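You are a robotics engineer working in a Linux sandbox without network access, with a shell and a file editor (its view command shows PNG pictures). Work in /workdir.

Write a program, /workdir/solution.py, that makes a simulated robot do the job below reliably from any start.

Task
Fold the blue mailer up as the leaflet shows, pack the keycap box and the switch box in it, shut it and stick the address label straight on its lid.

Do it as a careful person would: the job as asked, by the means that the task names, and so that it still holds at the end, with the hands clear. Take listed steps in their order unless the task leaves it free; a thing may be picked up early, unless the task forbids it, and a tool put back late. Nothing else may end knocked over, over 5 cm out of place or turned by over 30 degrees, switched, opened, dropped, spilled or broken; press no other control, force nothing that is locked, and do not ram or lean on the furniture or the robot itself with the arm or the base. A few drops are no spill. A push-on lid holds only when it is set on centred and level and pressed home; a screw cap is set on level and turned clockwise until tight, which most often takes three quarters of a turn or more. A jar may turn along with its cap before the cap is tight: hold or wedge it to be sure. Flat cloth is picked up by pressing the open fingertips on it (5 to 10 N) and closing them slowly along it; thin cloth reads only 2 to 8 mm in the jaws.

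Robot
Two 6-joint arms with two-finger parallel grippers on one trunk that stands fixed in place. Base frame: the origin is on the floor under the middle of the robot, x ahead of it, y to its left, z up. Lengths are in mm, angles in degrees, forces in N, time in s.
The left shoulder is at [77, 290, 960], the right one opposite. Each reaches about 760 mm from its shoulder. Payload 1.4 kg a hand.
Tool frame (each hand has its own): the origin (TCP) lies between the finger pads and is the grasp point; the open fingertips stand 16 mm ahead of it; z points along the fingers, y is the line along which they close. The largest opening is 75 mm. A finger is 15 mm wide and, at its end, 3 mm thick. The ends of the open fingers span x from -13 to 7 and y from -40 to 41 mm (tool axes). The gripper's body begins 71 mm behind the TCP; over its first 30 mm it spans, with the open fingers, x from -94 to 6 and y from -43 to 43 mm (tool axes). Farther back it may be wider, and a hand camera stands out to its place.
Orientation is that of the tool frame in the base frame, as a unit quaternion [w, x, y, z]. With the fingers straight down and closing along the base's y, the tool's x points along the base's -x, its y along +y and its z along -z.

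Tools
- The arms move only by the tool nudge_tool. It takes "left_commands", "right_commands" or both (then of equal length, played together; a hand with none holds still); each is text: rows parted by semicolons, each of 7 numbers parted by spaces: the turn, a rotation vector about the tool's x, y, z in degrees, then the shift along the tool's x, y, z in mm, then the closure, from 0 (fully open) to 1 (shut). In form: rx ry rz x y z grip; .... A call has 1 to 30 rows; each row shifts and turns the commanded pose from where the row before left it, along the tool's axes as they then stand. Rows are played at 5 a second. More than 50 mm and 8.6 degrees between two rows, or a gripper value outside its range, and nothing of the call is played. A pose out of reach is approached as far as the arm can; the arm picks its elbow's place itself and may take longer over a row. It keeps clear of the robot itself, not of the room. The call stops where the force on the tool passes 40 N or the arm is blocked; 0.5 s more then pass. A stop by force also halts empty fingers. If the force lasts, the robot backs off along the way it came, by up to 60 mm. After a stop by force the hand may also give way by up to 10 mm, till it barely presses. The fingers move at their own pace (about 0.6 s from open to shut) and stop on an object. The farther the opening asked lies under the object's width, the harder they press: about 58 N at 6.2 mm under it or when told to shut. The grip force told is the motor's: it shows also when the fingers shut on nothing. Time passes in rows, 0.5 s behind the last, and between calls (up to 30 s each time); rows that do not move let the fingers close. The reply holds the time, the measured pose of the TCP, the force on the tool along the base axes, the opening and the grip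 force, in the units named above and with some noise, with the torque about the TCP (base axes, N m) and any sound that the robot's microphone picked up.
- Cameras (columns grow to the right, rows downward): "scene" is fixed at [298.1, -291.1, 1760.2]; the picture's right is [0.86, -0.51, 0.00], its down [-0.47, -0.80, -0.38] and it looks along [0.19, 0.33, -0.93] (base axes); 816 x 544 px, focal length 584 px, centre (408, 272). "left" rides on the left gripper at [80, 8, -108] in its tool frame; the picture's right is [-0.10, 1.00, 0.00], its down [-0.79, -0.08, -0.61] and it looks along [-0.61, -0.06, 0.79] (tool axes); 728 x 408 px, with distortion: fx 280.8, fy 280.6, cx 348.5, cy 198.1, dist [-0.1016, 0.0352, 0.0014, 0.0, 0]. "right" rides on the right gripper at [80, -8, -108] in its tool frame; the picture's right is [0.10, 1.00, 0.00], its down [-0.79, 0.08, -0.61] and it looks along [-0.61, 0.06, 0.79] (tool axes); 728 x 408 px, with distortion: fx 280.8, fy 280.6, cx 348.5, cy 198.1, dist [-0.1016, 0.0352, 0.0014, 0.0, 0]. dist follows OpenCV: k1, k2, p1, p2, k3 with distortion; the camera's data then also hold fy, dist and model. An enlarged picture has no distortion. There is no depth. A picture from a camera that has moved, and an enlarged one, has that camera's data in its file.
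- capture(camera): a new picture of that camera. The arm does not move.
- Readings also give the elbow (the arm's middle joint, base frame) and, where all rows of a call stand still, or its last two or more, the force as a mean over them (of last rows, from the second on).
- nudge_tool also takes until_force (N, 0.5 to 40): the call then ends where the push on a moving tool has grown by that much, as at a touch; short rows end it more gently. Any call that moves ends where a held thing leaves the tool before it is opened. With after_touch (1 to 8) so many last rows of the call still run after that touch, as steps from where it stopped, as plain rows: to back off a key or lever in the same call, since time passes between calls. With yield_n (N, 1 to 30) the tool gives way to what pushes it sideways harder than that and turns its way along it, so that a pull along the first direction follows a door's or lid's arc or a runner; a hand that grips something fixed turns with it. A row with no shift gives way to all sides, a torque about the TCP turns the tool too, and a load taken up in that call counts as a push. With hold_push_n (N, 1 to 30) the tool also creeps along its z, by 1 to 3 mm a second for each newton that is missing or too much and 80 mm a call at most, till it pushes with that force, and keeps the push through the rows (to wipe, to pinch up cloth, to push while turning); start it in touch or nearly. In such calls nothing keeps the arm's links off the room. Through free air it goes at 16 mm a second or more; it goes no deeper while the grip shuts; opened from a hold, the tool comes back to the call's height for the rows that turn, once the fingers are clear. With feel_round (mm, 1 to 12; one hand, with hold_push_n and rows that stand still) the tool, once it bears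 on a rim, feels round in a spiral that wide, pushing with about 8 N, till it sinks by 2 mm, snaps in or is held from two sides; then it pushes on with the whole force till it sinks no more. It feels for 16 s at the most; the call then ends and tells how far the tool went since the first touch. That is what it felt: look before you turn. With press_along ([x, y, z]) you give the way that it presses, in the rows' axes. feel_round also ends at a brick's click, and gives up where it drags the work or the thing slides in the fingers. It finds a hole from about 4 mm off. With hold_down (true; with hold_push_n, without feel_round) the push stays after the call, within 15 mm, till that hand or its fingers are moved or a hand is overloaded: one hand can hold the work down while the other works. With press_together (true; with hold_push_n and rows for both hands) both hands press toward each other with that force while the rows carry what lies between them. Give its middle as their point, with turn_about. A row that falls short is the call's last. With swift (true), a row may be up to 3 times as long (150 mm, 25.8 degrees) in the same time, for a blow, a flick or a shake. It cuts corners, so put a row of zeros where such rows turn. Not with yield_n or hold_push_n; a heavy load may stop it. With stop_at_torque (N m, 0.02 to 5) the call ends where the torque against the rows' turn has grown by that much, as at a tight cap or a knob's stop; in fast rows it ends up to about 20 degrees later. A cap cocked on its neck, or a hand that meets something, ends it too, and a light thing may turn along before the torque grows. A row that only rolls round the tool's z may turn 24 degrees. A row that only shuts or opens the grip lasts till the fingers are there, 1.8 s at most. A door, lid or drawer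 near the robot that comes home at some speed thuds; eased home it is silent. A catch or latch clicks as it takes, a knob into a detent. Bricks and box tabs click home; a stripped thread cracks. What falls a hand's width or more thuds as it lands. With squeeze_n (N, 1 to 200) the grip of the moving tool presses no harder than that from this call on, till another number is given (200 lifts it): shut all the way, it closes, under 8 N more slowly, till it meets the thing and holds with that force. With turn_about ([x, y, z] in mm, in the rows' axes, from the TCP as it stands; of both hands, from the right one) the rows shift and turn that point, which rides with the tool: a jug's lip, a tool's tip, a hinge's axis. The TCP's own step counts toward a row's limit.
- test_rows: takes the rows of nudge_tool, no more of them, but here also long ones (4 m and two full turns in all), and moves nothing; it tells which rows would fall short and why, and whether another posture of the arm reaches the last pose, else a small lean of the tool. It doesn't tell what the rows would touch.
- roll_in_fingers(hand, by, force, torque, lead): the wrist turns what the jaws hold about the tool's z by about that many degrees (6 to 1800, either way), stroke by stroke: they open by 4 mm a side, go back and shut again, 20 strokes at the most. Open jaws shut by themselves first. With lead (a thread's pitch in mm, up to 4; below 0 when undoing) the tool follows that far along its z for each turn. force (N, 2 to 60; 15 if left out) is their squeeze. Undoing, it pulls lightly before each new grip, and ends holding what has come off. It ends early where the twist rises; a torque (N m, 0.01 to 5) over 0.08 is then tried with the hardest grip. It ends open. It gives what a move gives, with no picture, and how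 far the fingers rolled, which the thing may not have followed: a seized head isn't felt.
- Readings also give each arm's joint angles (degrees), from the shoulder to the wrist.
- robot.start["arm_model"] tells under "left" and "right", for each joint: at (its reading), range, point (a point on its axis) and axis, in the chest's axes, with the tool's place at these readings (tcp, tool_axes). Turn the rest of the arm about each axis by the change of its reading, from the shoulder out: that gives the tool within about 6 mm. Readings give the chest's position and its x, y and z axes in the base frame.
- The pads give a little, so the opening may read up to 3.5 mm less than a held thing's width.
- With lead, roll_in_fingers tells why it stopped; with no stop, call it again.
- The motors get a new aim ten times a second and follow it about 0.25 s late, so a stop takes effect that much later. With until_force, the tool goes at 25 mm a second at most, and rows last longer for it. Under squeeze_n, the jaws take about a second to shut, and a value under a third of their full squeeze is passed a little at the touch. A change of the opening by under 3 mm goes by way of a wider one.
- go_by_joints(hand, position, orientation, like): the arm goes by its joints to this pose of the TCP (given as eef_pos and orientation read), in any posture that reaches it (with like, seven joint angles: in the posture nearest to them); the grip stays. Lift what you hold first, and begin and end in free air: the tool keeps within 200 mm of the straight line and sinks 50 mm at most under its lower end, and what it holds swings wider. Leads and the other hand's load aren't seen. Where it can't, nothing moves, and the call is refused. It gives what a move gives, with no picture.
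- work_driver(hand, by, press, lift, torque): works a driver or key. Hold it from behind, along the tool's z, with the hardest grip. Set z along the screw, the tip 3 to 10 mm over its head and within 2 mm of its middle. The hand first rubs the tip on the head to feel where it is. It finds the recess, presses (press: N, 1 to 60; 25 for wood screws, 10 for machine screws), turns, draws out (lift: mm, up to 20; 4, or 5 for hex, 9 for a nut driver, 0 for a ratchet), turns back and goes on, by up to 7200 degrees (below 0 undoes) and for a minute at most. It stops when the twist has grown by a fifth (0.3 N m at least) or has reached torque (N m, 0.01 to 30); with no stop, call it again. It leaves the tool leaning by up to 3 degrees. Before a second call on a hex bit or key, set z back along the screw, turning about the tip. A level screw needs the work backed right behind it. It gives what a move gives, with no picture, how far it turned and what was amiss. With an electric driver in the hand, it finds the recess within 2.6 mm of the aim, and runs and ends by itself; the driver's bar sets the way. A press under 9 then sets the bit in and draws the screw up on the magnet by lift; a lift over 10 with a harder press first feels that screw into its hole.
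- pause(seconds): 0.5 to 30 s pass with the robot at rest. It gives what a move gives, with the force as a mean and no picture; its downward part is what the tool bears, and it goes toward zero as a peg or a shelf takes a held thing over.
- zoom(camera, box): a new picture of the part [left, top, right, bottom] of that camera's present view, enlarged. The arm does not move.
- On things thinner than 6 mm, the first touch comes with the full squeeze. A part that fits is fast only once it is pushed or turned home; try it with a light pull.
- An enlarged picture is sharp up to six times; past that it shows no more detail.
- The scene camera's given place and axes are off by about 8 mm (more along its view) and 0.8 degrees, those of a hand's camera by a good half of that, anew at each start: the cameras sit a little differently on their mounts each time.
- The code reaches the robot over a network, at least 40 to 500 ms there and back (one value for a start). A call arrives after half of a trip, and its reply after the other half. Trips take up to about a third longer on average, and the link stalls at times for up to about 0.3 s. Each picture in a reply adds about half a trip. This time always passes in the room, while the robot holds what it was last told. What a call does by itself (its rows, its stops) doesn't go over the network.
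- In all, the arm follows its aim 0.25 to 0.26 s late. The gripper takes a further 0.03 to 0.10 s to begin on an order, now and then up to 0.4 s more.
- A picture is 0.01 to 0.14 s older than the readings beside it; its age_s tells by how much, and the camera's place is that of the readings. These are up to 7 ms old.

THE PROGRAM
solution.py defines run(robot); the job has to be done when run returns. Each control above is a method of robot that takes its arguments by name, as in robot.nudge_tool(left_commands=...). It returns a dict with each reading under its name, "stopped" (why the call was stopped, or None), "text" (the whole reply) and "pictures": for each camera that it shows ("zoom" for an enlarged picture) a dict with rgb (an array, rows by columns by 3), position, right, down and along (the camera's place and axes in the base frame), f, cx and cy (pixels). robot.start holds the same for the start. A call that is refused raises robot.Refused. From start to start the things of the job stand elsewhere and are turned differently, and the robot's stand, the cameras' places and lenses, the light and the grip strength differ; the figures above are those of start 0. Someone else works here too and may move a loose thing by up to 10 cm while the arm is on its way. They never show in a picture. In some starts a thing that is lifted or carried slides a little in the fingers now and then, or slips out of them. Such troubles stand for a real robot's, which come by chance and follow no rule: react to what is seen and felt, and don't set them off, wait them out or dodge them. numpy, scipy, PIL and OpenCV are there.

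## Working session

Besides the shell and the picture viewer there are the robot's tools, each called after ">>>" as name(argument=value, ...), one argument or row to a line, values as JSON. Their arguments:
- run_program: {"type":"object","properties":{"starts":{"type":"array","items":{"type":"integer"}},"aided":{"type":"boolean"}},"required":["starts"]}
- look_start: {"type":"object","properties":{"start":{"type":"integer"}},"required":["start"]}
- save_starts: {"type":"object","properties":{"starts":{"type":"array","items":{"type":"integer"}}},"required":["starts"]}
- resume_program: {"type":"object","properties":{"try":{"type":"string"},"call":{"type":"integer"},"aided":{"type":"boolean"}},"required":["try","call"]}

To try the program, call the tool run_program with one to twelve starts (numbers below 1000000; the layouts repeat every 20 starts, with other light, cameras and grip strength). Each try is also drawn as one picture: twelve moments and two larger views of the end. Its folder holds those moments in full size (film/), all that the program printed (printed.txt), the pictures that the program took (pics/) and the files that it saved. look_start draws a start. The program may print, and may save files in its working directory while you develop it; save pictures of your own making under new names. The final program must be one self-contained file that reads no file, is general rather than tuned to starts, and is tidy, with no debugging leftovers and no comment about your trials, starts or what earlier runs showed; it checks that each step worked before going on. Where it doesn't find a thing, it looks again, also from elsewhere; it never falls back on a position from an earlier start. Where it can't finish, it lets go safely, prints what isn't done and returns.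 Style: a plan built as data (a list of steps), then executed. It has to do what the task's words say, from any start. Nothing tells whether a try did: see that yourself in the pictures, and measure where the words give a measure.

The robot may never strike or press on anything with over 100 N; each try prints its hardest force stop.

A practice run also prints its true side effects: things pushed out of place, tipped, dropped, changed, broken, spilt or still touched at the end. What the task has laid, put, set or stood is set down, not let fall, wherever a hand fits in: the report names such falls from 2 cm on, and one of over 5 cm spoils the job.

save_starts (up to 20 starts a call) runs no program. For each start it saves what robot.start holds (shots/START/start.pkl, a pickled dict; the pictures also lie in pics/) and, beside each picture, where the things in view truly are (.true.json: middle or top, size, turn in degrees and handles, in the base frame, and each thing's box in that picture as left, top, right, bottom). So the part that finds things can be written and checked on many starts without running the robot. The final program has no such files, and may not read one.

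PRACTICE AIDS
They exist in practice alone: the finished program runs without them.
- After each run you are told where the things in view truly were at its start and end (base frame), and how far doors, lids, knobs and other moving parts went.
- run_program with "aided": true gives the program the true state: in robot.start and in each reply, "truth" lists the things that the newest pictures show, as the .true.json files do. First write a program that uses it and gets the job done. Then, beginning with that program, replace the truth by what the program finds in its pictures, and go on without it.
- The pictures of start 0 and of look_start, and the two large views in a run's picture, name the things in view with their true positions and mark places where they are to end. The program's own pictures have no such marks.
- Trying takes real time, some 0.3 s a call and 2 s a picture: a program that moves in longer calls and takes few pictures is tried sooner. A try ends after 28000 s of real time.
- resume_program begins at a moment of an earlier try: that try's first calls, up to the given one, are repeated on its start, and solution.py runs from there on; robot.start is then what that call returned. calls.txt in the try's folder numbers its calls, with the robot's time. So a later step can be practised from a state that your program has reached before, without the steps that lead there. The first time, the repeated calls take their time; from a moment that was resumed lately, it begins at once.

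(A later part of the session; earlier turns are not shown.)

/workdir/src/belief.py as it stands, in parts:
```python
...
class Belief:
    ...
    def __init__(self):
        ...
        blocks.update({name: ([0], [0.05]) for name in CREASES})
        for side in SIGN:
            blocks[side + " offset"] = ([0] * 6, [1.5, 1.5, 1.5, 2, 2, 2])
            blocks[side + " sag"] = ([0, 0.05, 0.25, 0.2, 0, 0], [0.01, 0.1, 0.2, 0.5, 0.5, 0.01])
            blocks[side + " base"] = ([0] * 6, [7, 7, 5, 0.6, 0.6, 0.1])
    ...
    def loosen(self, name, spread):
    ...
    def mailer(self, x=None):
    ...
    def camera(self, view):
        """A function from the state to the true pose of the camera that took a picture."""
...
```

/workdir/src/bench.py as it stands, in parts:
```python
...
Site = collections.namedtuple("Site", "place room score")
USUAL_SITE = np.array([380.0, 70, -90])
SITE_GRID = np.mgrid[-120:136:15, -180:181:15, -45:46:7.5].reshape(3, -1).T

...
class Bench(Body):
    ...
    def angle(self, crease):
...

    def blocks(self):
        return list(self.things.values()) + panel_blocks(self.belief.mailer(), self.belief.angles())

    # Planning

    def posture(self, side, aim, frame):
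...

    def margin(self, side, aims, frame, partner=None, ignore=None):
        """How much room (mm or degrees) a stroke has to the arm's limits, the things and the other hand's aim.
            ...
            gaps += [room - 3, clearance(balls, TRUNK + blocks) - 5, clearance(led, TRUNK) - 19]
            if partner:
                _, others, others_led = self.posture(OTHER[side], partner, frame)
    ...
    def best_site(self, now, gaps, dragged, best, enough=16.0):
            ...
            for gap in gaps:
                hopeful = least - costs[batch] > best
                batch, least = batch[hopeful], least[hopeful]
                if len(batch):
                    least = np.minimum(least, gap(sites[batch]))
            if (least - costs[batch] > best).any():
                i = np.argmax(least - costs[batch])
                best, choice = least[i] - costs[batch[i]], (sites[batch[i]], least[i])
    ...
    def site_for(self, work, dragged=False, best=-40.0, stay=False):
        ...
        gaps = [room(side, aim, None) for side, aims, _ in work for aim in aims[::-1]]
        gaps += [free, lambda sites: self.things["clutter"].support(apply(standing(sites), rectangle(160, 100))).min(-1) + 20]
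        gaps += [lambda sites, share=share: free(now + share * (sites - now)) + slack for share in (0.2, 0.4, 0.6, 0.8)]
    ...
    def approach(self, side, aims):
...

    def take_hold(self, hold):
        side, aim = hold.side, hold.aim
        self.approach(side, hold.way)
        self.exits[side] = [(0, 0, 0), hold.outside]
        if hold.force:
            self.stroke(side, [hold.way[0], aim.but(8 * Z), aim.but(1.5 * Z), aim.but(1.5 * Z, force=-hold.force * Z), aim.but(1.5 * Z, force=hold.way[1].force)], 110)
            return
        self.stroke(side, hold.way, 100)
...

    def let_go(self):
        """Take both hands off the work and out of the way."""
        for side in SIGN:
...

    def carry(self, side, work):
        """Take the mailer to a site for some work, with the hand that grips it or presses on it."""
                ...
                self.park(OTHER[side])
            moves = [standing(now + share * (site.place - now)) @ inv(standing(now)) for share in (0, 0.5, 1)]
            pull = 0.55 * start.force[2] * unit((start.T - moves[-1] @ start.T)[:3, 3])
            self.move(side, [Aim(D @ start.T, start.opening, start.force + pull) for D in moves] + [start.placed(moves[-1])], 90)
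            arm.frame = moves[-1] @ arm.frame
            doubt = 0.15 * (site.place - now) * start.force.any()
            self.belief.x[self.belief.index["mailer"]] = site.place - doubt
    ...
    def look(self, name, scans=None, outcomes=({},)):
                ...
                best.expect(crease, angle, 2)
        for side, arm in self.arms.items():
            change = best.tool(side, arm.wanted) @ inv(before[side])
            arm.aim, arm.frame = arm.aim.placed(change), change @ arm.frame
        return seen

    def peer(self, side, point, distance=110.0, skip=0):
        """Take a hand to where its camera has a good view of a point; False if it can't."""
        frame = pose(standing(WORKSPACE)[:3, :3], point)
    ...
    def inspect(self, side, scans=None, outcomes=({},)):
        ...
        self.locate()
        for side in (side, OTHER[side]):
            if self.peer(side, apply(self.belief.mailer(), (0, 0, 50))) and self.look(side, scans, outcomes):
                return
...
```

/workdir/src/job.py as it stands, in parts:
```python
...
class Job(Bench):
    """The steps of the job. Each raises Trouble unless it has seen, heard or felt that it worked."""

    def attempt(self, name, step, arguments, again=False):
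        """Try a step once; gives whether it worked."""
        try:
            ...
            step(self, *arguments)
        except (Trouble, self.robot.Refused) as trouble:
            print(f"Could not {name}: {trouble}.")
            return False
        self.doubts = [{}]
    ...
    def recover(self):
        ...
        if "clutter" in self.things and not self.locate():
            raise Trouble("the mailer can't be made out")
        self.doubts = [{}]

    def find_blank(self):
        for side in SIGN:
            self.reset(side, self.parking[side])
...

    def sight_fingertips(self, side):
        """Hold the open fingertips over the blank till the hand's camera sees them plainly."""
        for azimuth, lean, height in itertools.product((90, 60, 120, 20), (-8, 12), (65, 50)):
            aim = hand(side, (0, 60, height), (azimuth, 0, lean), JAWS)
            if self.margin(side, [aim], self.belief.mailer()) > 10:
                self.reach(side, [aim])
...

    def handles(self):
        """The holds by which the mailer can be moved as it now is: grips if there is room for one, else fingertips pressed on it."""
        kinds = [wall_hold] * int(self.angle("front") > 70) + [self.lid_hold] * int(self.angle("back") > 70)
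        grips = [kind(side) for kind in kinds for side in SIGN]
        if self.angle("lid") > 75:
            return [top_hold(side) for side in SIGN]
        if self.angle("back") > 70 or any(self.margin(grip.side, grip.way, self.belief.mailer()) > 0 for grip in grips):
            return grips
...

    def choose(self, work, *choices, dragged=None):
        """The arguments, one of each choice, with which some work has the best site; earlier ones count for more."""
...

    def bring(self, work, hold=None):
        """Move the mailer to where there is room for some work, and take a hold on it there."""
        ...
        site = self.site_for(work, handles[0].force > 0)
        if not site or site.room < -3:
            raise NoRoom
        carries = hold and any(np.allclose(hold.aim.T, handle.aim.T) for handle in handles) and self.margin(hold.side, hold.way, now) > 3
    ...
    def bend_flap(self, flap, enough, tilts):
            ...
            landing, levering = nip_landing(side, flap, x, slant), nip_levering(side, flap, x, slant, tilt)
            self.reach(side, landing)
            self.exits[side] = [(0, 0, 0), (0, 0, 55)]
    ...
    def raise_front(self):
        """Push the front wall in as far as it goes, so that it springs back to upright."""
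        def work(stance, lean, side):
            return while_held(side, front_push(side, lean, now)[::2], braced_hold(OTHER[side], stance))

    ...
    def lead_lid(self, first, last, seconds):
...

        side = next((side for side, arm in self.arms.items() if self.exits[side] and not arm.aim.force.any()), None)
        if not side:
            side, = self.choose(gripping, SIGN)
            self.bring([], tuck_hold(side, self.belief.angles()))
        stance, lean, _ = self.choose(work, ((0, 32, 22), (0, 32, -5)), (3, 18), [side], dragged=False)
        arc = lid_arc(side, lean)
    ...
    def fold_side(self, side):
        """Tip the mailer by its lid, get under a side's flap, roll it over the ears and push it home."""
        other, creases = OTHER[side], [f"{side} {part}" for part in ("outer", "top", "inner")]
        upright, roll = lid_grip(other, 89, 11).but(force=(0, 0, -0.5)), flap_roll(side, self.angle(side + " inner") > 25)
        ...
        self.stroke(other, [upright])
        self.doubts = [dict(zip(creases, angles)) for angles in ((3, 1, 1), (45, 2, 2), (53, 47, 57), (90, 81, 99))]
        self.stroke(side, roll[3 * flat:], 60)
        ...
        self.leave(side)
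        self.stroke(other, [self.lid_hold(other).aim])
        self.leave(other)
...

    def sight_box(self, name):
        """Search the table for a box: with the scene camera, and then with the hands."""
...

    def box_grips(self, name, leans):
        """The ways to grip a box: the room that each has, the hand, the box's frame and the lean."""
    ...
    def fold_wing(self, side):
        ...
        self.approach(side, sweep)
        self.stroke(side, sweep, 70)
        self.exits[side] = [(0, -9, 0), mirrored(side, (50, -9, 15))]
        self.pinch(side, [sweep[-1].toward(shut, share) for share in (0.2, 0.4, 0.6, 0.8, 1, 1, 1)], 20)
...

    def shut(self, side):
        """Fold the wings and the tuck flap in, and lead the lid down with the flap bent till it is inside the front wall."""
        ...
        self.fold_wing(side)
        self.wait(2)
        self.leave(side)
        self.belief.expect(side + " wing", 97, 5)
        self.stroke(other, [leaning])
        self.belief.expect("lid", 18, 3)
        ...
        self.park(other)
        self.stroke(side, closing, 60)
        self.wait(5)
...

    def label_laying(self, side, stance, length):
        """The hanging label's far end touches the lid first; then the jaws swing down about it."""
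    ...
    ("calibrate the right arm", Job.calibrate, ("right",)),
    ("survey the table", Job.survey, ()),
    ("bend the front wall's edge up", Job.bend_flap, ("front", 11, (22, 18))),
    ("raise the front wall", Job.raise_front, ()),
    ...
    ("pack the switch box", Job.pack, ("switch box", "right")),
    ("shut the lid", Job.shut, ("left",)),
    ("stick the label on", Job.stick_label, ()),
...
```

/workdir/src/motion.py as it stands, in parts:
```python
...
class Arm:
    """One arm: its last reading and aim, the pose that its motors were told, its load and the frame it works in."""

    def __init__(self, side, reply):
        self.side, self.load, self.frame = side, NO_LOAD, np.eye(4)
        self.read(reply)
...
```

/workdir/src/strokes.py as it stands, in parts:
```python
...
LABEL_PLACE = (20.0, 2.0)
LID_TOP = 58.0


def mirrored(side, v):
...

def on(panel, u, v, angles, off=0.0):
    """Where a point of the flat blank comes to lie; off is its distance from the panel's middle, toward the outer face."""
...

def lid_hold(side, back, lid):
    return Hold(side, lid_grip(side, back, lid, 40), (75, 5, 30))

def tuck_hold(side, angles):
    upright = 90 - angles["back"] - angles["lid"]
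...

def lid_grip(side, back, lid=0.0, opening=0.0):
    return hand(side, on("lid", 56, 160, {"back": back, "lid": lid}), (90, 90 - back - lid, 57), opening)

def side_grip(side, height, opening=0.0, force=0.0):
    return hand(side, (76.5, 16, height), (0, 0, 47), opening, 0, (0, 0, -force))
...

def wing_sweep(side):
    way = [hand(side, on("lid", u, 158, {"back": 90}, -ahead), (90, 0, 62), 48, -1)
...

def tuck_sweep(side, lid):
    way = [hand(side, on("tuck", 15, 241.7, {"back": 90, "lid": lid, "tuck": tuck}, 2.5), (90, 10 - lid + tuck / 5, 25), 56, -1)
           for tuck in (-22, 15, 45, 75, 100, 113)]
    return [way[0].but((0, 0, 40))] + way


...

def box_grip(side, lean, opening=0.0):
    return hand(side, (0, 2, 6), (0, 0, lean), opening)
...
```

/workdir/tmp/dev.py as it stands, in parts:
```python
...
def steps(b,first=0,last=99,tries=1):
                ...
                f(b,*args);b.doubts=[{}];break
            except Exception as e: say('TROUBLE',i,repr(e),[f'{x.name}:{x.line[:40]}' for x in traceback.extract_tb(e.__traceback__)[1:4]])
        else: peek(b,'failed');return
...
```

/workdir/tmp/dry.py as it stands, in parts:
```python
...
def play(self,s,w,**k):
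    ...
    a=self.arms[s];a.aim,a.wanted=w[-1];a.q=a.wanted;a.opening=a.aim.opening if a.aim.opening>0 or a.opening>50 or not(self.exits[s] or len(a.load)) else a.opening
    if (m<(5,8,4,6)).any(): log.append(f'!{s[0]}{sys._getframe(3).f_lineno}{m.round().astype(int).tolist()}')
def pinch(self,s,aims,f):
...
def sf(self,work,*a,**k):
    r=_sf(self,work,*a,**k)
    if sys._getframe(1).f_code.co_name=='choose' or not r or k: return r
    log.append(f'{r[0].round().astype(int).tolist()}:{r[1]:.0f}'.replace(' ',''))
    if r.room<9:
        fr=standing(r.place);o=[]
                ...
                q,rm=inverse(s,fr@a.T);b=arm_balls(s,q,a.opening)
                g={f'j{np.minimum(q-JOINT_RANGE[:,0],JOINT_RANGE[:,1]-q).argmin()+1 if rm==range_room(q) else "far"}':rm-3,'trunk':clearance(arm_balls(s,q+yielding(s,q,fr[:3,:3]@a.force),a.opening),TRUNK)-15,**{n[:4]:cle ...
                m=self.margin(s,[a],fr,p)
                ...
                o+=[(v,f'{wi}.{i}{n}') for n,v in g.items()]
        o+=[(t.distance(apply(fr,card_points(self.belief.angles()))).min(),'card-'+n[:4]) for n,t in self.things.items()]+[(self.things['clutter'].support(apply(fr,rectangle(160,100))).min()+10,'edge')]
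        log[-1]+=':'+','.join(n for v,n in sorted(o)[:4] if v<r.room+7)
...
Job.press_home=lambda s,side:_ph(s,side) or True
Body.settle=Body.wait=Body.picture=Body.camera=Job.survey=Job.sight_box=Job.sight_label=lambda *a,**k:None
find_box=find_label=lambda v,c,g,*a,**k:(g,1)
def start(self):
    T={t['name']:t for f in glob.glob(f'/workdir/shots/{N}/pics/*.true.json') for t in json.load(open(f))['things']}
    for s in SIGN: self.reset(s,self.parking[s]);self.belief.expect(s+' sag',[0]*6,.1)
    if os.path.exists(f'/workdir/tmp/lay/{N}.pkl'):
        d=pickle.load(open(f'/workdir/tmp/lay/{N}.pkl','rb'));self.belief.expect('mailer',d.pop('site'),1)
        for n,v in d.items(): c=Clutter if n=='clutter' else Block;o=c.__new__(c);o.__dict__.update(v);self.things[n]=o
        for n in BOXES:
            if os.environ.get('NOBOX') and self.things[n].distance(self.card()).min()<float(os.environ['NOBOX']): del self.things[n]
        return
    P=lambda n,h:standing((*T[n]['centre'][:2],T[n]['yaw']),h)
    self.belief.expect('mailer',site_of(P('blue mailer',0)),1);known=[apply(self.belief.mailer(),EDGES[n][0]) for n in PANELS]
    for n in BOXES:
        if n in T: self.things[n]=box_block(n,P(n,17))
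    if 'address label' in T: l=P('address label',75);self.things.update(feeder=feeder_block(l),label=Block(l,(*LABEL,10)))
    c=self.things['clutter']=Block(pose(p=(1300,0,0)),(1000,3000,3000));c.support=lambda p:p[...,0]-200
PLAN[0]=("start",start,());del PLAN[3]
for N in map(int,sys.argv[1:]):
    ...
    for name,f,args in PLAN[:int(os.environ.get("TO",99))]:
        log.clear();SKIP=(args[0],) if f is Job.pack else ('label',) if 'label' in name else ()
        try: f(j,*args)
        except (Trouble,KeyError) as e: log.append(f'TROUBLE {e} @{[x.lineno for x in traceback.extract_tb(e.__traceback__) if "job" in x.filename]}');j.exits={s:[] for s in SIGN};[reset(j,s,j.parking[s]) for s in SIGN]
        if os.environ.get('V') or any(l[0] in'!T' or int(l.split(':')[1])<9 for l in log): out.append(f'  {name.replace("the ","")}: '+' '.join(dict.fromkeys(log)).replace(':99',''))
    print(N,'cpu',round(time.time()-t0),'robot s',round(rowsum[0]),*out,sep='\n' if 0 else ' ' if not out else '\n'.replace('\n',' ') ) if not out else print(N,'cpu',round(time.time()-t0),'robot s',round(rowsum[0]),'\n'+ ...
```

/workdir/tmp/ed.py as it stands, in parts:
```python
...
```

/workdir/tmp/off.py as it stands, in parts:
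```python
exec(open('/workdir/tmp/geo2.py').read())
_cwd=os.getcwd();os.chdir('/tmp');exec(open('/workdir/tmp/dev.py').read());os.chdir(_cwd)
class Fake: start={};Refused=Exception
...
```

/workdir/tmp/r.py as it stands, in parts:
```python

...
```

View /workdir/tmp/a.png

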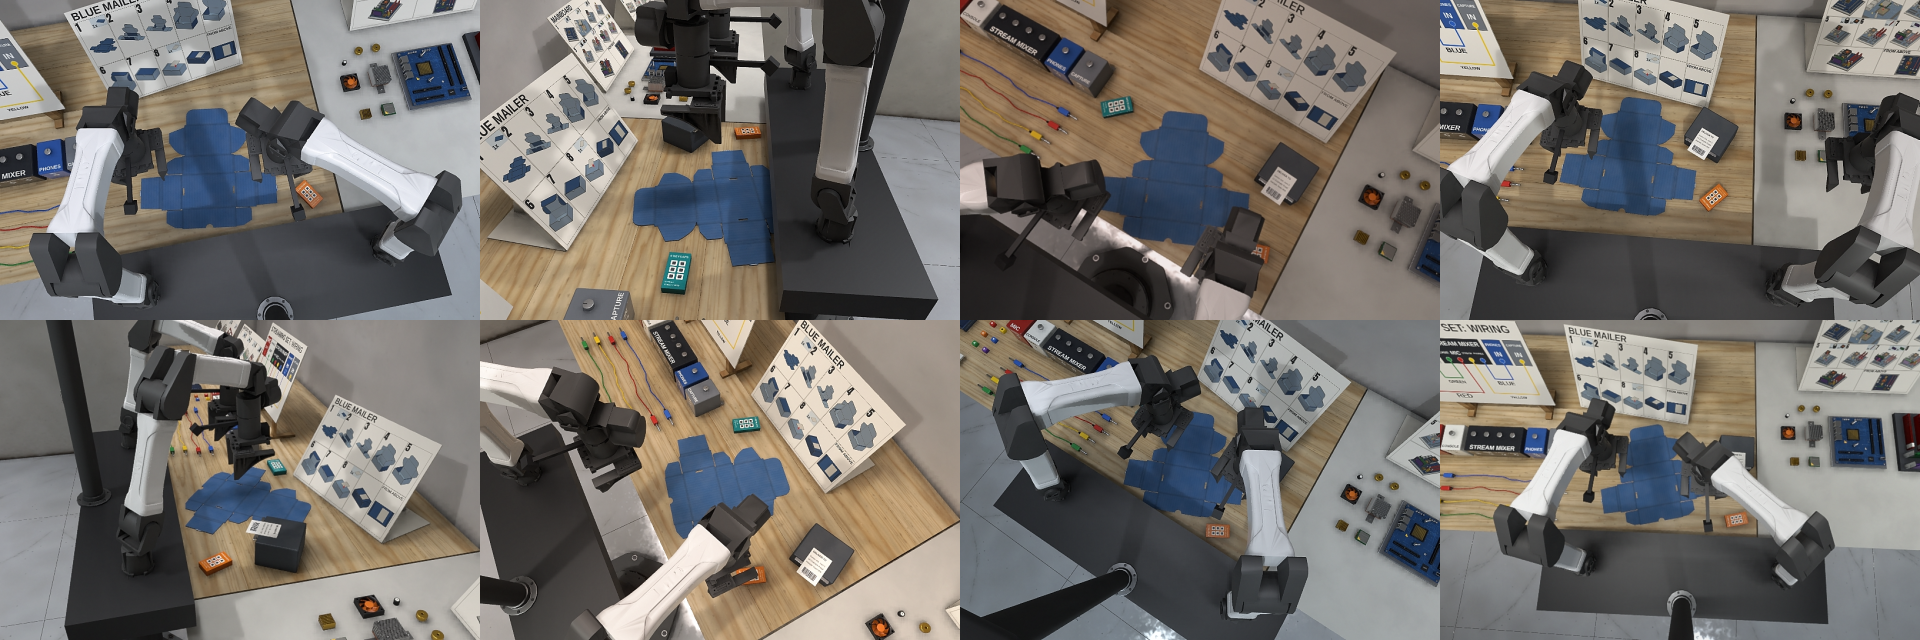

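```bash
cd /workdir && cat > tmp/b2.py <<'EOF'
import sys;sys.argv=sys.argv[:1]
exec(open('/workdir/tmp/dry.py').read())
for N in range(20):
    j=Job(Fake(N));start(j);o=[]
    for n in BOXES: j.things.pop(n,None)
    L=j.things['label'].T
    for tilt in(-58,-52,-45,-38):
        g=max((min(j.margin(s,[label_grip(s,(90,tilt,l),-54,-10,40),label_grip(s,(90,tilt,l),-32,-14,40)],L,ignore='label'),14)-abs(l-10)/100,s[0],l) for s in SIGN for l in range(-40,71,10))
        g2=max((min(j.margin(s,[label_grip(s,(90,tilt,l),-54,-10,40)],L,ignore='label'),14)-abs(l-10)/100,s[0],l) for s in SIGN for l in range(-40,71,10))
        o.append(f'{g2[0]:.0f}{g2[1]}{g2[2]}')
    print(N,site_of(L).round().astype(int).tolist(),*o)
EOF
python3 tmp/b2.py; cat tmp/e32.py | head -60
```

```text
0 [586, -156, -109] 14r-10 14l20 14l20 11r0
1 [349, -171, -60] -10r30 -6r20 1r20 9l30
2 [351, -125, -121] 13l70 14l60 14r-20 11r0
3 [480, -208, -68] 14l40 14r10 14r10 11r0
4 [516, -187, -79] 14r10 14r10 14r10 11r0
5 [588, -301, -96] 14r10 14r10 14r10 11r0
6 [537, -68, -88] 14r10 14r10 14r10 11r0
7 [432, -98, -119] 14r10 14r10 14r10 11r0
8 [378, -177, -119] 14r-20 14r10 14r10 11r0
9 [380, -248, -102] 14r-40 14r-10 14l10 11r0
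10 [470, -128, -86] 14l10 14r10 14r10 11r0
11 [470, -178, -93] 14r0 14r10 14r10 11r0
12 [623, -270, -67] 12r0 10r0 9r0 8r0
13 [456, -246, -74] 13l70 14r-20 14r10 11r0
14 [412, -159, -85] 14r-30 14l10 14r10 11r0
15 [431, -185, -96] 14l10 14r10 14r10 11r0
16 [600, -189, -68] 14r10 14r10 14r10 11r0
17 [465, -260, -75] 14l40 14r-20 14r10 11r0
18 [519, -200, -73] 14r10 14r10 14r10 11r0
19 [410, -171, -92] 14r-20 14l10 14r10 11r0

def run(robot):
    b=load(robot,'074_start10','h');B=b.belief
    def see(l): peek(b,l,90);say(b.robot.fresh.get('address label'))
    H=lambda y,z,w=0:hand(R,(9,y,z),(90,-52,10),w,-1)
    b.stroke(R,[H(-11,122),H(-11,113)],40);b.settle(R);see('touch')
    b.stroke(R,[H(-21,99),H(-27,86),H(-29,75)],40);see('laid');watch(b,L,(380,120,805),60)
    P=lambda y,w:hand(L,(0,y,57.5),(90,0,35),w)
    b.hold(L,hand(L,(5,14,57.5),(110,0,40),22),5,30);see('pinned')
    b.stroke(R,[H(-29,75,10)],40);b.stroke(R,[H(-38,70,10)],30);hpeek(b,R);b.stroke(R,[H(-60,75,10),H(-70,110,10)],30);hpeek(b,R);b.park(R);see('off');b.release(L,30)
    for y in(27,1,-25):
        a=hand(L,(0,y,57),(0,0,10),34);b.hold(L,a,6,25);b.release(L,20);say(b.heard)
    b.park(L);see('end');b.reach(L,hand(L,(150,0,35),(90,0,25),75));watch(b,L,(380,120,800),60);save(b,'l')
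```

```bash
cd /workdir && cat > tmp/x.py <<'EOF'
import sys;sys.path.insert(0,'/workdir/tmp')
from ed import *
# ---- strokes
rep('strokes','''def on(panel''','''def from_side(side, point, tilt, lean, opening=0.0, finger=0):
    """An aim with the hand leaning out to its side. Its camera is below the fingers or, with a lean below 0, above them."""
    s = np.sign(lean)
    return hand(side, point, (90 * s, tilt * s, lean), opening, finger * s)


def on(panel''')
rep('strokes','LID_TOP = 58.0\n','LID_TOP = 58.0\nLID_LEANS = (57, -48)\n')
sub('strokes','def lid_hold','def tuck_hold','''def lid_hold(side, lean, angles):
    return Hold(side, lid_grip(side, lean, angles["back"], angles["lid"], 40), (75, 5, 30))


''')
sub('strokes','def lid_grip','def side_grip','''def lid_grip(side, lean, back, lid=0.0, opening=0.0):
    return from_side(side, on("lid", 56, 160, {"back": back, "lid": lid}), 90 - back - lid, lean, opening)


''')
sub('strokes','def wing_sweep','def tuck_sweep','''def wing_sweep(side, lean):
    way = [from_side(side, on("lid", u, 158, {"back": 90}, -ahead), 0, lean + 5, 48, -1)
           for u, ahead in ((102, -14), (102, 2), (97, 19), (85, 30), (70, 32), (56, 27), (48, 18))]
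    return [way[0].but(mirrored(side, (35, 0, 10)))] + way


def wing_grip(side, lean, lid=0.0):
    return from_side(side, on("lid", 46, 158, {"back": 90, "lid": lid}, 2), -lid, lean + 5, 8, 1).but(opening=0)


''')
sub('strokes','def box_grip','','''def box_press(side, stance, y):
    return Hold(side, hand(side, (0, y, 14.5), stance, 16), (0, 0, 35), 6)


def box_grip(side, lean, opening=0.0):
    return hand(side, (0, lean - 37, 6), (0, 0, lean), opening)


def box_lowering(side, lean, size, half):
    """The box comes in over the front wall, touches the upright lid, and goes down along it."""
    x, y = mirrored(half, 48 - np.divide(size, 2))[:2]
    place = box_grip(side, lean).but((x, y + 1, 2))
    return [place.but((0, -15, 80)), place.but((0, 4, 68)), place.but((0, 0, 52)), place.but((0, 0, 4)), place.but(force=(0, 0, -4))]


def label_grip(side, stance, y, z, opening=0.0):
    """The lower fingertip at a point under the label's middle line."""
    return hand(side, (0, y, z), stance, opening, -1)


def label_scoop(side, stance):
    return [label_grip(side, stance, *state) for state in ((-50, 35, 40), (-54, -11, 40), (-25, -14, 40), (-25, 2, 26))]


def label_laying(side, lean):
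    """The hanging label's far end touches the lid first; then the jaws swing down about it."""
    way = [label_grip(side, (90, -50, lean), LABEL[1] / 2 - 70 * cos(slope), LID_TOP + 1 + 70 * sin(slope)) for slope in np.linspace(45, 13, 4)]
    return [aim.but((*LABEL_PLACE, 0)) for aim in [way[0].but((0, 0, 25))] + way]


def label_hold(side, stance):
    return Hold(side, hand(side, (5, 12, LID_TOP - 0.5), stance, 22).but((*LABEL_PLACE, 0)), (10, 0, 30), 5)
''')
# ---- bench
rep('bench','-45:46:7.5','-75:76:7.5')
rep('bench','USUAL_SITE = ','LEAST_ROOM = -3.0    # room is counted from a safe distance, so a little less than none will do\nUSUAL_SITE = ')
sub('bench','    def blocks','    # Planning','''    def blocks(self, but=None):
        return [thing for name, thing in self.things.items() if name != but] + panel_blocks(self.belief.mailer(), self.belief.angles())

    def support(self, points):
        return self.things["clutter"].support(points).min(-1)

''')
sub('bench','    def margin','            if partner:','''    def margin(self, side, aims, frame, partner=None, blocks=None):
        """How much room (mm or degrees) a stroke has to the arm's limits, the things, the table's edge and the other hand's aim.

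        frame may be a stack of frames.
        """
        gaps = []
        for aim in aims:
            room, balls, led = self.posture(side, aim, frame)
            gaps += [room - 3, clearance(balls, TRUNK + (blocks or list(self.things.values()))) - 5, clearance(led, TRUNK) - 19]
            if aim.force[2] < -4:
                gaps.append(self.support(balls[..., :4, :3]))
''')
rep('bench','''                hopeful = least - costs[batch] > best
                batch, least = batch[hopeful], least[hopeful]
                if len(batch):
                    least = np.minimum(least, gap(sites[batch]))
            if (least - costs[batch] > best).any():
''','''                if len(batch) and enough - costs[batch[0]] > best:
                    least = np.minimum(least, gap(sites[batch]))
                hopeful = (least - costs[batch] > best) & (least > LEAST_ROOM)
                batch, least = batch[hopeful], least[hopeful]
            if len(batch):
''')
rep('bench','self.things["clutter"].support(apply(standing(sites), rectangle(160, 100))).min(-1) + 20','self.support(apply(standing(sites), rectangle(60, 50)))')
rep('bench','''            if not site or site.room < -3:
''','''            if not site:
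''')
sub('bench','    def take_hold','        self.exits[side] = [(0, 0, 0), hold.outside]','''    def take_hold(self, hold):
        self.approach(hold.side, hold.way)
        self.close_on(hold)

    def close_on(self, hold):
        side, aim = hold.side, hold.aim
''')
rep('bench','''            pull = 0.55 * start.force[2] * unit((start.T - moves[-1] @ start.T)[:3, 3])
            self.move(side, [Aim(D @ start.T, start.opening, start.force + pull) for D in moves] + [start.placed(moves[-1])], 90)
            arm.frame = moves[-1] @ arm.frame
''','')
rep('bench','''            moves = [standing(now + share * (site.place - now)) @ inv(standing(now)) for share in (0, 0.5, 1)]
''','''            self.drag(side, now, site.place)
''')
rep('bench','''    def carry(self''','''    def drag(self, side, here, there):
        """Take what a hand grips or presses on over the table, from one site to another."""
        arm = self.arms[side]
        start, moves = arm.aim, [standing(site) @ inv(standing(here)) for site in np.linspace(here, there, 3)]
        pull = 0.55 * start.force[2] * unit((start.T - moves[-1] @ start.T)[:3, 3])
        self.move(side, [Aim(D @ start.T, start.opening, start.force + pull) for D in moves] + [start.placed(moves[-1])], 90)
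        arm.frame = moves[-1] @ arm.frame

    def carry(self''')
rep('bench','''        for side in SIGN:
            self.withdraw(side)
''','''        for side, arm in self.arms.items():
            self.withdraw(side)
            if len(arm.load):
                self.travel(side, arm.origin.but(35 * Z), self.blocks())
                self.move(side, [arm.origin], 80)
                self.release(side, 45 * Z)
''')
rep('bench','''    def let_go(self):
        """Take both hands off the work and out of the way."""''','''    def release(self, side, shift):
        """Open the jaws a little round a load that has been set down, and draw them away."""
        arm = self.arms[side]
        arm.load, opening = NO_LOAD, min(arm.opening + 10, JAWS)
        self.move(side, [arm.aim.but(), arm.aim.but(opening=opening), arm.aim.but(shift, opening)], 150)

    def let_go(self):
        """Put a load back where it came from, and take both hands off the work and out of the way."""''')
rep('motion','''its load and the frame it works in."""''','''its load and that load's origin, and its frame."""''')
rep('motion','self.side, self.load, self.frame = side, NO_LOAD, np.eye(4)','self.side, self.load, self.origin, self.frame = side, NO_LOAD, None, np.eye(4)')
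# ---- job
sub('job','        for azimuth, lean, height in','            if self.margin(side, [aim], self.belief.mailer()) > 10','''        for y, lean, azimuth in itertools.product((50, 0), (-8, 8, 22), (90, 60, 120, 20)):
            sight = 60 * np.tan(np.radians(31 + lean))
            aim = hand(side, (sight * sin(azimuth), y - sight * cos(azimuth), 60), (azimuth, 0, lean), JAWS)
''')
sub('job','    def lid_hold','        if self.angle("lid") > 75','''    def handles(self):
        """The holds by which the mailer can be moved as it now is: grips if there is room for one, else fingertips pressed on it."""
        grips = [wall_hold(side) for side in SIGN if self.angle("front") > 60]
        grips += [lid_hold(side, lean, self.belief.angles()) for side in SIGN for lean in LID_LEANS if self.angle("back") > 62]
''')
rep('job','if self.angle("back") > 70 or any(','if self.angle("back") > 30 or any(')
sub('job','    def choose','    def bring','''    def rate(self, work, *choices, dragged=False):
        """The best score that a site has for some work, and the arguments, one of each choice, that give it."""
        best, chosen = -40.0, None
        for arguments in itertools.product(*choices):
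            site = self.site_for(work(*arguments), dragged, best + 1)
            if site:
                best, chosen = site.score, arguments
        return best, chosen

    def choose(self, work, *choices):
        """The arguments with which some work is best done; earlier ones count for more."""
        _, chosen = self.rate(work, *choices, dragged=not any(self.exits.values()) and self.handles()[0].force > 0)
        if chosen is None:
            raise NoRoom
        return chosen

''')
rep('job','''        if not site or site.room < -3:
''','''        if not site:
''')
rep('job','.room < -3:','.room < LEAST_ROOM:')
rep('job','self.reach(side, landing)','self.reach(side, landing + levering[::5])')
rep('job','''            side, = self.choose(gripping, SIGN)
''','''            side = max(SIGN, key=lambda side: self.rate(gripping, [side])[0] + self.rate(work, *choices, [side], [4], [11])[0])
''')
rep('job','''        def work(stance, lean, side):
            return while_held(side, lid_arc''','''        def work(stance, lean, side, first=first, last=last):
            return while_held(side, lid_arc''')
rep('job','''        side = next((side for''','''        choices = ((0, 32, 22), (0, 32, -5)), (3, 18)
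        side = next((side for''')
rep('job','self.choose(work, ((0, 32, 22), (0, 32, -5)), (3, 18), [side], dragged=False)','self.choose(work, *choices, [side])')
sub('job','        other, creases = OTHER[side], [f"{side} {part}"','        self.doubts = [dict(zip','''        def upright(lean):
            return lid_grip(other, lean, 89, 11).but(force=(0, 0, -0.5))

        def held(lean):
            return lid_grip(other, lean, self.angle("back"), self.angle("lid"))

        def work(lean):
            return [(side, under + roll[::2] + [side_grip(side, 9)], upright(lean)),
                    (other, [held(lean).placed(side_lifted(side)), upright(lean)] + lid_hold(other, lean, self.belief.angles()).way, None)]

        other, creases = OTHER[side], [f"{side} {part}" for part in ("outer", "top", "inner")]
        flat, roll = bool(self.angle(side + " outer") < 20), flap_roll(side, self.angle(side + " inner") > 25)
        under = under_flap(side) if flat else [roll[0].back(40)]
        lean, = self.choose(work, LID_LEANS)
        self.bring(work(lean), lid_hold(other, lean, self.belief.angles()))
        self.reach(side, under)
        if flat:
            self.stroke(other, [held(lean).placed(side_lifted(side))])
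            self.stroke(side, under)
            self.stroke(other, [held(lean)])
            self.stroke(side, roll[:3])
        self.stroke(other, [upright(lean)])
''')
rep('job','self.stroke(other, [self.lid_hold(other).aim])','self.stroke(other, [held(lean)])')
sub('job','    def box_grips','        self.stroke(side, sweep, 70)\n        self.exits[side] = [(0, -9','''    def approach_box(self, name, side, aim, frame):
        """Reach an aim over a box and see from there where the box is."""
        self.reach(side, [aim.but(opening=70)], frame)
        view = self.picture(side)
        top, match = find_box(view, self.camera(view), standing(site_of(frame), BOXES[name][0][2]), name, 130)
        if match < 0.55 or np.abs(wrap(site_of(top) - site_of(frame))).max() > 20:
            raise Trouble(f"the {name} isn't where it was")
        self.things[name], self.arms[side].frame = box_block(name, top), standing(site_of(top))

    def slide_box(self, name, worth):
        """Drag a box under the fingertips, to the site that is worth most among those to which the way is clear."""
        def free(sites):
            points = apply(standing(sites, 12), rim)
            return np.min([block.distance(points).min(-1) for block in blocks] + [self.support(points)], 0)

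        now, blocks = site_of(self.things[name].T), self.blocks(but=name)
        rim = np.mgrid[-1:2, -2:3, 0:1].reshape(3, -1).T * np.divide(BOXES[name][0], (2, 4, 1))
        sites = now + np.mgrid[-160:161:20, -160:161:20, 0:1].reshape(3, -1).T
        sites = sites[np.min([free(now + share * (sites - now)) for share in np.linspace(0.1, 1, 7)], 0) > min(free(now) - 1, 12)]
        values = worth(sites) - np.linalg.norm(sites - now, axis=1) / 20
        stances = itertools.product(range(-90, 181, 30), (0, -20, 20), (0, -20, 20, 40))
        holds = [box_press(side, stance, y) for stance in stances for side in SIGN for y in (0, -15, 15)]
        rooms = np.array([min(self.margin(hold.side, hold.way, standing(now), blocks=blocks), 14) + hold.aim.T[2, 3] / 8 for hold in holds])
        best = np.argsort(-rooms)[:24:2]
        rooms = np.array([np.minimum(self.margin(holds[i].side, holds[i].way, standing(sites), blocks=blocks), rooms[i] - 4) for i in best])
        row, column = np.unravel_index((np.minimum(rooms, 5 * rooms) + values).argmax(), rooms.shape)
        hold, shift = holds[best[row]], sites[column] - now
        if rooms[row, column] < 3 * LEAST_ROOM:
            raise Trouble(f"the {name} can't be reached")
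        if shift.any():
            self.approach_box(name, hold.side, hold.way[0], standing(now))
            self.close_on(hold)
            self.drag(hold.side, now, now + shift)
            self.things[name].T[:3, 3] += shift
            self.leave(hold.side)
            self.sight_box(name)

    def clear_boxes(self, distance):
        """Slide those boxes out of the mailer's way that lie within a distance of it."""
        def away(sites):
            card = np.concatenate([self.card(), apply(standing(USUAL_SITE), card_points({}))])
            return cdist(sites[:, :2], card[:, :2]).min(1).clip(max=140) / 4

        for name in BOXES:
            if name in self.things and not self.is_packed(name) and self.things[name].distance(self.card()).min() < distance:
                self.slide_box(name, away)
                self.inspect("scene")

    def is_packed(self, name):
        corners = apply(inv(self.belief.mailer()) @ self.things[name].T, rectangle(*BOXES[name][0][:2]))
        return (np.abs(corners[:, :2]) < (79, 56)).all()

    def pick_box(self, name, side, frame, lean):
        size, aim, arm = BOXES[name][0], box_grip(side, lean, 70), self.arms[side]
        self.approach_box(name, side, aim.but(45 * Z), frame)
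        self.stroke(side, [aim.but(30 * Z), aim], 100)
        self.settle(side)
        if abs(self.pinch(side, [aim.but(opening=0)] * 6, 16) - size[0]) > 4:
            self.stroke(side, [aim, aim.but(45 * Z)], 200)
            raise Trouble(f"the {name} isn't between the jaws")
        arm.load, arm.origin = Block(inv(arm.aim.T) @ self.things.pop(name).T, size).balls(), arm.aim
        self.stroke(side, [aim.but(35 * Z, 0)])

    def put_box(self, name, side, way):
        arm = self.arms[side]
        self.approach(side, way)
        if arm.opening < BOXES[name][0][0] - 5:
            arm.load = NO_LOAD
            raise Trouble(f"the {name} slipped out")
        self.stroke(side, way)
        self.release(side, arm.frame[:3, :3] @ (0, -15, 80))
        self.belief.loosen("mailer", (6, 6, 3))

    def pack(self, name, half):
        """Lay a box in one half of the mailer."""
        def rooms(sites):
            return np.array([self.margin(side, [box_grip(side, lean, 70).but(z * Z) for z in (0, 45)], standing(sites + turn * Z), blocks=blocks)
                             for side, turn, lean in grips])

        size, grips = BOXES[name][0], list(itertools.product((half, OTHER[half]), (0, 180), (33, 27, 40)))
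        self.sight_box(name)
        if self.is_packed(name):
            return
        blocks = self.blocks(but=name)
        for _ in range(3):
            if rooms(site_of(self.things[name].T)).max() < 8:
                self.slide_box(name, lambda sites: rooms(sites).max(0).clip(max=25))
        room = rooms(site_of(self.things[name].T)).clip(max=15)
        if room.max() < 0:
            raise Trouble(f"the {name} can't be gripped")
        side, turn, lean = grips[room.argmax()]
        way = box_lowering(side, lean, size, half)
        if self.margin(side, way, self.belief.mailer()) < 4:
            self.bring([(side, way, None)])
            return self.pack(name, half)
        self.pick_box(name, side, standing(site_of(self.things[name].T) + turn * Z), lean)
        self.put_box(name, side, way)
        self.peer(side, apply(self.belief.mailer(), (0, 0, 50)))
        self.inspect(side)
        view = self.picture(side)
        top, match = find_box(view, self.camera(view), self.belief.mailer() @ pose(p=(0, 0, size[2] + CARD / 2)), name, 40)
        self.things[name] = box_block(name, top)
        if match < 0.5 or not self.is_packed(name):
            raise Trouble(f"the {name} doesn't lie in the mailer")
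        del self.things[name]

    def fold_wing(self, side, lean):
        """Sweep a wing round with one finger and pinch it to the lid."""
        sweep, shut = wing_sweep(side, lean), wing_grip(side, lean)
        self.approach(side, sweep)
''')
rep('job','''        if self.is_packed(name):
            return
''','''        if self.is_packed(name):
            del self.things[name]
            return
''')
sub('job','    def shut(self','        self.wait(2)','''    def shut(self):
        """Fold the wings and the tuck flap in, and lead the lid down with the flap bent till it is inside the front wall."""
        def work(lean, other_lean, side):
            held, leaning = lid_grip(side, lean, 90), wing_grip(OTHER[side], other_lean, 20)
            return [(OTHER[side], wing_sweep(OTHER[side], other_lean)[::2] + [leaning], held),
                    (side, wing_sweep(side, lean)[::2] + tuck_sweep(side, 20), leaning), (side, lid_closing(side), None)]

        lean, other_lean, side = self.choose(work, LID_LEANS, LID_LEANS, SIGN)
        other, sweep = OTHER[side], tuck_sweep(side, 20)
        self.bring(work(lean, other_lean, side), lid_hold(side, lean, self.belief.angles()))
        self.fold_wing(other, other_lean)
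        self.fold_wing(side, lean)
''')
rep('strokes','return [way[0].but((0, 0, 40))] + way\n','return [way[0].but((0, 0, 40))] + way + [over_tuck(side, lid, 113)]\n')
rep('job','self.stroke(other, [leaning])','self.stroke(other, [wing_grip(other, other_lean, 20)])')
rep('job','self.stroke(side, closing, 60)','self.stroke(side, lid_closing(side), 60)')
sub('job','    def label_laying','PLAN = ','''    def sight_label(self):
        """Search for the label on its feeder: with the scene camera, and then with the hands."""
        self.unshade(apply(standing(WORKSPACE), TABLE_GRID), 0.05)
        for view, site in self.views_of_table():
            label, match = find_label(view, self.camera(view), standing(site, FEEDER[2]), 420, np.arange(-180, 180, 6), True)
            if match > 0.72:
                self.things.update(feeder=feeder_block(label), label=Block(label, (*LABEL, 10)))
                return
        raise Trouble("the label isn't in sight")

    def pick_label(self, side, stance):
        """Scoop the label's free end up with the lower finger, pinch it and peel it off the feeder."""
        scoop = label_scoop(side, stance)
        self.reach(side, scoop, self.things["label"].T)
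        view = self.picture(side)
        self.arms[side].frame, match = find_label(view, self.camera(view), self.things["label"].T, 20, np.arange(-12, 13, 4))
        if match < 0.55:
            raise Trouble("the label isn't where it was")
        self.stroke(side, scoop[1:3], 60)
        self.settle(side)
        self.stroke(side, scoop[3:], 40)
        self.pinch(side, [label_grip(side, stance, -25, z, opening) for z, opening in ((4, 20), (6, 14), (7, 9), (8, 4), (9, 0), (9, 0), (9, 0))], 20)
        self.stroke(side, [label_grip(side, stance, -20, 35), label_grip(side, stance, -25, 75)], 40)
        if self.arms[side].opening < 0.2:
            raise Trouble("the label isn't between the jaws")
        del self.things["label"]

    def stick_label(self):
        """Lay the label on the lid, pin it there while the jaws let go, and press it on."""
        def presses(side):
            return [top_hold(side, LABEL_PLACE[0], LABEL_PLACE[1] + y, 34, 6) for y in (26, 0, -26)]

        def work(pin, grip):
            side, _, lean = grip
            laying, other = label_laying(side, lean), OTHER[side]
            return [(side, laying + [laying[-1].but((0, -40, 0))], None), (other, label_hold(other, pin).way, laying[-1])]

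        def room(grip):
            side, tilt, lean = grip
            blocks = [thing for name, thing in self.things.items() if name not in ("label", "feeder")]
            return self.margin(side, label_scoop(side, (90, tilt, lean)), self.things["label"].T, blocks=blocks)

        self.sight_label()
        grips = itertools.product(SIGN, (-58, -52, -45), range(-30, 41, 10))
        grips = sorted(grips, key=lambda grip: abs(grip[2] - 10) / 8 + grip[1] / 3 - min(room(grip), 12))
        pin, grip = self.choose(work, ((110, 0, 40), (90, 15, 40), (130, 10, 35)), [grip for grip in grips[:5] if room(grip) > LEAST_ROOM])
        side, tilt, lean = grip
        other, laying = OTHER[side], label_laying(side, lean)
        self.bring(work(pin, grip))
        self.pick_label(side, (90, tilt, lean))
        self.reach(side, laying)
        self.stroke(side, laying, 40)
        self.exits[side] = [(0, 0, 0), (0, -9, -5), (0, -31, 0), (0, -40, 35)]
        self.take_hold(label_hold(other, pin))
        self.stroke(side, [laying[-1].but(opening=10)], 40)
        self.park(side)
        for pair in zip(presses(other), presses(side)):
            self.take_hold(max(pair, key=lambda press: min(self.margin(press.side, press.way, self.belief.mailer()), 6)))
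        self.let_go()


''')
sub('job','    def sight_box','    def approach_box','''    def views_of_table(self):
        """Pictures of the table, each with the site that it looks at: first the scene camera's, then the hands'."""
        self.unshade(apply(standing(WORKSPACE), np.mgrid[-350:351:50, -250:251:50, 0:1].reshape(3, -1).T), 0.05)
        yield self.picture("scene"), WORKSPACE
        for (x, y), side in itertools.product(((500, 220), (300, 220), (450, 0)), SIGN):
            if self.peer(side, (x, y * SIGN[side], TABLE_Z), 200):
                yield self.picture(side), (x, y * SIGN[side], -90)

    def sight_box(self, name):
        for view, site in self.views_of_table():
            top, match = find_box(view, self.camera(view), standing(site, BOXES[name][0][2]), name, 450)
            if match > 0.6:
                self.things[name] = box_block(name, top)
                return
        raise Trouble(f"the {name} isn't in sight")

''')
rep('job','''        """Search for the label on its feeder: with the scene camera, and then with the hands."""
        self.unshade(apply(standing(WORKSPACE), TABLE_GRID), 0.05)
''','')
rep('job','Job.shut, ("left",)','Job.shut, ()')
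rep('job','''    ("survey the table", Job.survey, ()),
''','''    ("find the boxes and the label", Job.find_things, ()),
''')
rep('job','''    def sight_fingertips''','''    def find_things(self):
        """Survey the table anew, search for what is hidden, and slide boxes off the blank."""
        self.survey()
        for name in BOXES:
            if name not in self.things:
                self.sight_box(name)
        if "label" not in self.things:
            self.sight_label()
        for _ in range(2):
            self.clear_boxes(8)

    def sight_fingertips''')
rep('job','''        except (Trouble, self.robot.Refused) as trouble:
''','''        except (Trouble, self.robot.Refused) as trouble:
            self.cramped = isinstance(trouble, NoRoom)
''')
rep('job','''            raise Trouble("the mailer can't be made out")
        self.doubts = [{}]
''','''            raise Trouble("the mailer can't be made out")
        self.doubts = [{}]
        if self.cramped:
            self.clear_boxes(150)
''')
rep('job','''felt that it worked."""
''','''felt that it worked."""

    cramped = False
''')
rep('bench','''        for side in (side, OTHER[side]):
            if self.peer''','''        for side in SIGN:
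            if self.peer''')
s=open('/workdir/tmp/dev.py').read().replace("except Exception as e: say(","except Exception as e: b.cramped=isinstance(e,NoRoom);say(");open('/workdir/tmp/dev.py','w').write(s)
s=open('/workdir/tmp/dry.py').read()
s=s.replace("Job.sight_box=Job.sight_label=","Job.sight_box=Job.sight_label=").replace(";del PLAN[3]","").replace("find_box=find_label=lambda v,c,g,*a,**k:(g,1)","find_box=find_label=lambda v,c,g,*a,**k:(g,1)\nBench.search_near=lambda *a:True\n_dr=Bench.drag\ndef dr(s,side,a,b):\n    if sys._getframe(1).f_code.co_name=='slide_box': log.append(f'slide{side[0]}{(b-a)[:2]}:0')\n    _dr(s,side,a,b)\nBench.drag=dr\n_pl=Job.pick_label\ndef pl(s,*a):\n    try: _pl(s,*a)\n    except Trouble as e:\n        if 'jaws' not in str(e): raise\n        del s.things['label']\nJob.pick_label=pl")
s=s.replace("        try: f(j,*args)\n","        try:\n            try: f(j,*args)\n            except NoRoom: log.append('NOROOM:0');j.cramped=True;j.recover();f(j,*args)\n")
s=s.replace("rectangle(160,100))).min()+10","rectangle(60,50))).min()").replace("TRUNK)-15","TRUNK)-19").replace("if f is Job.pack else","if f is Job.pack else tuple(BOXES) if f is Job.find_things else").replace("('label',) if","('label','feeder') if").replace("<9 for l in log","<6 for l in log").replace("r.room<9","r.room<6").replace("(m<(5,8,4,6))","(m<(2,8,0,4))")
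open('/workdir/tmp/dry.py','w').write(s)
EOF
python3 tmp/x.py; time W=200 timeout 570 ./dry 1 2 3 5 7 8 10 11 12 15
```

```text
1 cpu 85 robot s 499 
  lift lid: [290,115,-67]:16 [380,160,-90]:-1:0.0trunk,card-keyc,1.1feed [395,130,-75]:2:card-feed,card-clut [260,145,-142]:16 [275,145,-60]:16 <00l>
  fold left side: [305,55,-127]:7 <0> !r318[11, -6, 73, 81]
  fold right side: [350,250,-52]:0:1.0clut,0.1feed,1.2j6,0.0jfar [320,250,-60]:9 <1> TROUBLE the left hand can't get there @[300, 150]
  pack keycap box: slidel[-60. -60.]:0 [320,70,-127]:16 [365,130,-105]:16
  pack switch box: slidel[ 0. 20.]:0 TROUBLE the switch box can't be gripped @[427]
  shut lid: [335,130,-67]:3:2.3trunk,1.0clut,1.1clut <00l> !l448[22, 107, -1, 81]
Traceback (most recent call last):
  File "/workdir/tmp/dry.py", line 83, in <module>
    try: f(j,*args)
         ~^^^^^^^^^
  File "/workdir/src/job.py", line 238, in raise_back
    side = self.lead_lid(4, 11, 9)
  File "/workdir/src/job.py", line 221, in lead_lid
    self.carry(side, work(stance, lean, side))
    ~~~~~~~~~~^^^^^^^^^^^^^^^^^^^^^^^^^^^^^^^^
  File "/workdir/src/bench.py", line 209, in carry
    raise NoRoom
NoRoom: there is no room on the table for this

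During handling of the above exception, another exception occurred:

Traceback (most recent call last):
  File "/workdir/tmp/dry.py", line 84, in <module>
    except NoRoom: log.append('NOROOM:0');j.cramped=True;j.recover();f(j,*args)
                                                                     ~^^^^^^^^^
  File "/workdir/src/job.py", line 238, in raise_back
    side = self.lead_lid(4, 11, 9)
  File "/workdir/src/job.py", line 218, in lead_lid
    self.bring([], tuck_hold(side, self.belief.angles()))
    ~~~~~~~~~~^^^^^^^^^^^^^^^^^^^^^^^^^^^^^^^^^^^^^^^^^^^
  File "/workdir/src/job.py", line 144, in bring
    site = self.site_for(work, handles[0].force > 0)
                               ~~~~~~~^^^
IndexError: list index out of range
3 cpu 46 robot s 595 
  find boxes and label: slidel[100. 100.]:0 !l53[32, 240, -16, 560]
  lift lid: [320,115,-57]:16 [395,145,-64]:16 [275,175,-147]:16 [380,10,-94]:-1:card-feed,0.0trunk,0.3jfar [395,70,-94]:3:card-clut,0.3jfar,0.0trunk <00l>
  pack keycap box: slidel[   0. -100.]:0
5 cpu 31 robot s 521 
  stand tuck flap up: [365,-35,-37]:16 <00l> [350,-5,-45]:3:1.0j6,0.1keyc,1.1j6,2.0j6 [350,-5,-45]:3:1.0j6,0.1keyc,2.0j6,1.1j6
  pack keycap box: slidel[  0. -60.]:0
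  stick label on: [425,40,-90]:7 [425,-20,-90]:10 [440,-5,-90]:16 <10> TROUBLE the right hand can't get there @[545]
7 cpu 95 robot s 613 
  lift lid: [290,115,-64]:16 [380,190,-79]:5:0.0trunk,card-keyc [260,190,-146]:16 [290,160,-64]:16 <00l>
  fold right side: NOROOM:0 slider[  0. -60.]:0 [380,55,-101]:2:0.0trunk,0.1trunk,card-feed,card-labe <0>
  pack keycap box: slidel[-40. -60.]:0
  pack switch box: slider[40.  0.]:0
8 cpu 91 robot s 647 
  bend front wall's edge up: [350,85,-127]:5:0.1trunk [350,85,-127]:13 <00r>
  raise front wall: [365,175,-127]:4:1.1trunk,card-keyc,0.0j6,0.1j6 [350,115,-127]:3:0.4arm,1.1clut,1.0j4 <11r> [350,115,-127]:3:0.4arm,1.1clut,2.1clut,1.0j4 [350,111,-127]:2:1.1clut,2.1clut,0.4arm,1.
  lift lid: [275,130,-120]:16 [260,85,-127]:16 [380,40,-112]:3:0.0trunk [275,70,-127]:7 [290,55,-112]:1:0.0arm,card-feed [305,85,-112]:16 <01r> [275,85,-127]:16
  pack switch box: slider[ 0. 80.]:0
  shut lid: [440,40,-82]:5:0.2feed,0.4feed,0.3feed [440,70,-82]:9 [380,40,-82]:10 <10r> [365,40,-75]:9
10 cpu 46 robot s 565 
  lift lid: [305,85,-66]:16 [410,115,-103]:10 [260,145,-141]:16 [395,70,-88]:-1:0.0trunk,0.3jfar,card-feed [320,130,-73]:16 <00l>
11 cpu 60 robot s 597 
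  find boxes and label: slider[-80. -40.]:0
  pack keycap box: slidel[ 80. -20.]:0
  pack switch box: slider[60.  0.]:0
12 cpu 40 robot s 605 
  pack keycap box: slidel[-40. -40.]:0
  pack switch box: slider[ 0. 60.]:0
15 cpu 59 robot s 595 
  bend front wall's edge up: [305,25,-68]:0:card-feed,0.1trunk,0.0trunk <01l> [303,24,-68]:-1:0.1trunk,card-feed,0.0trunk
  raise front wall: NOROOM:0 slidel[120.  80.]:0 [350,115,-68]:16 <00l>
  lift lid: [305,115,-61]:16 [380,130,-83]:6 [395,100,-61]:13 [260,85,-128]:16 [395,70,-121]:4:card-clut,0.3jfar,card-feed <00l>
  pack switch box: slider[80.  0.]:0
real	5m35.406s
user	9m54.801s
sys	0m9.653s
```

```bash
cd /workdir && cat > tmp/x.py <<'EOF'
import sys;sys.path.insert(0,'/workdir/tmp')
from ed import *
rep('job','if self.angle("back") > 30 or any(self.margin(grip.side, grip.way, self.belief.mailer()) > 0 for grip in grips):','if any(self.angle("back") > 30 or self.margin(grip.side, grip.way, self.belief.mailer()) > 0 for grip in grips):')
rep('job','''        self.park(side)
        for pair in''','''        self.park(side)
        self.leave(other)
        for pair in''')
s=open('/workdir/tmp/dry.py').read().replace("=='choose' or","=='rate' or");open('/workdir/tmp/dry.py','w').write(s)
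EOF
python3 tmp/x.py; ./mk tmp/r.py; (V=1 W=300 ./dry 1 2 9 13 14 19 > tmp/dry.out 2>&1 &)
```

```text
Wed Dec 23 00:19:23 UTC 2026
```

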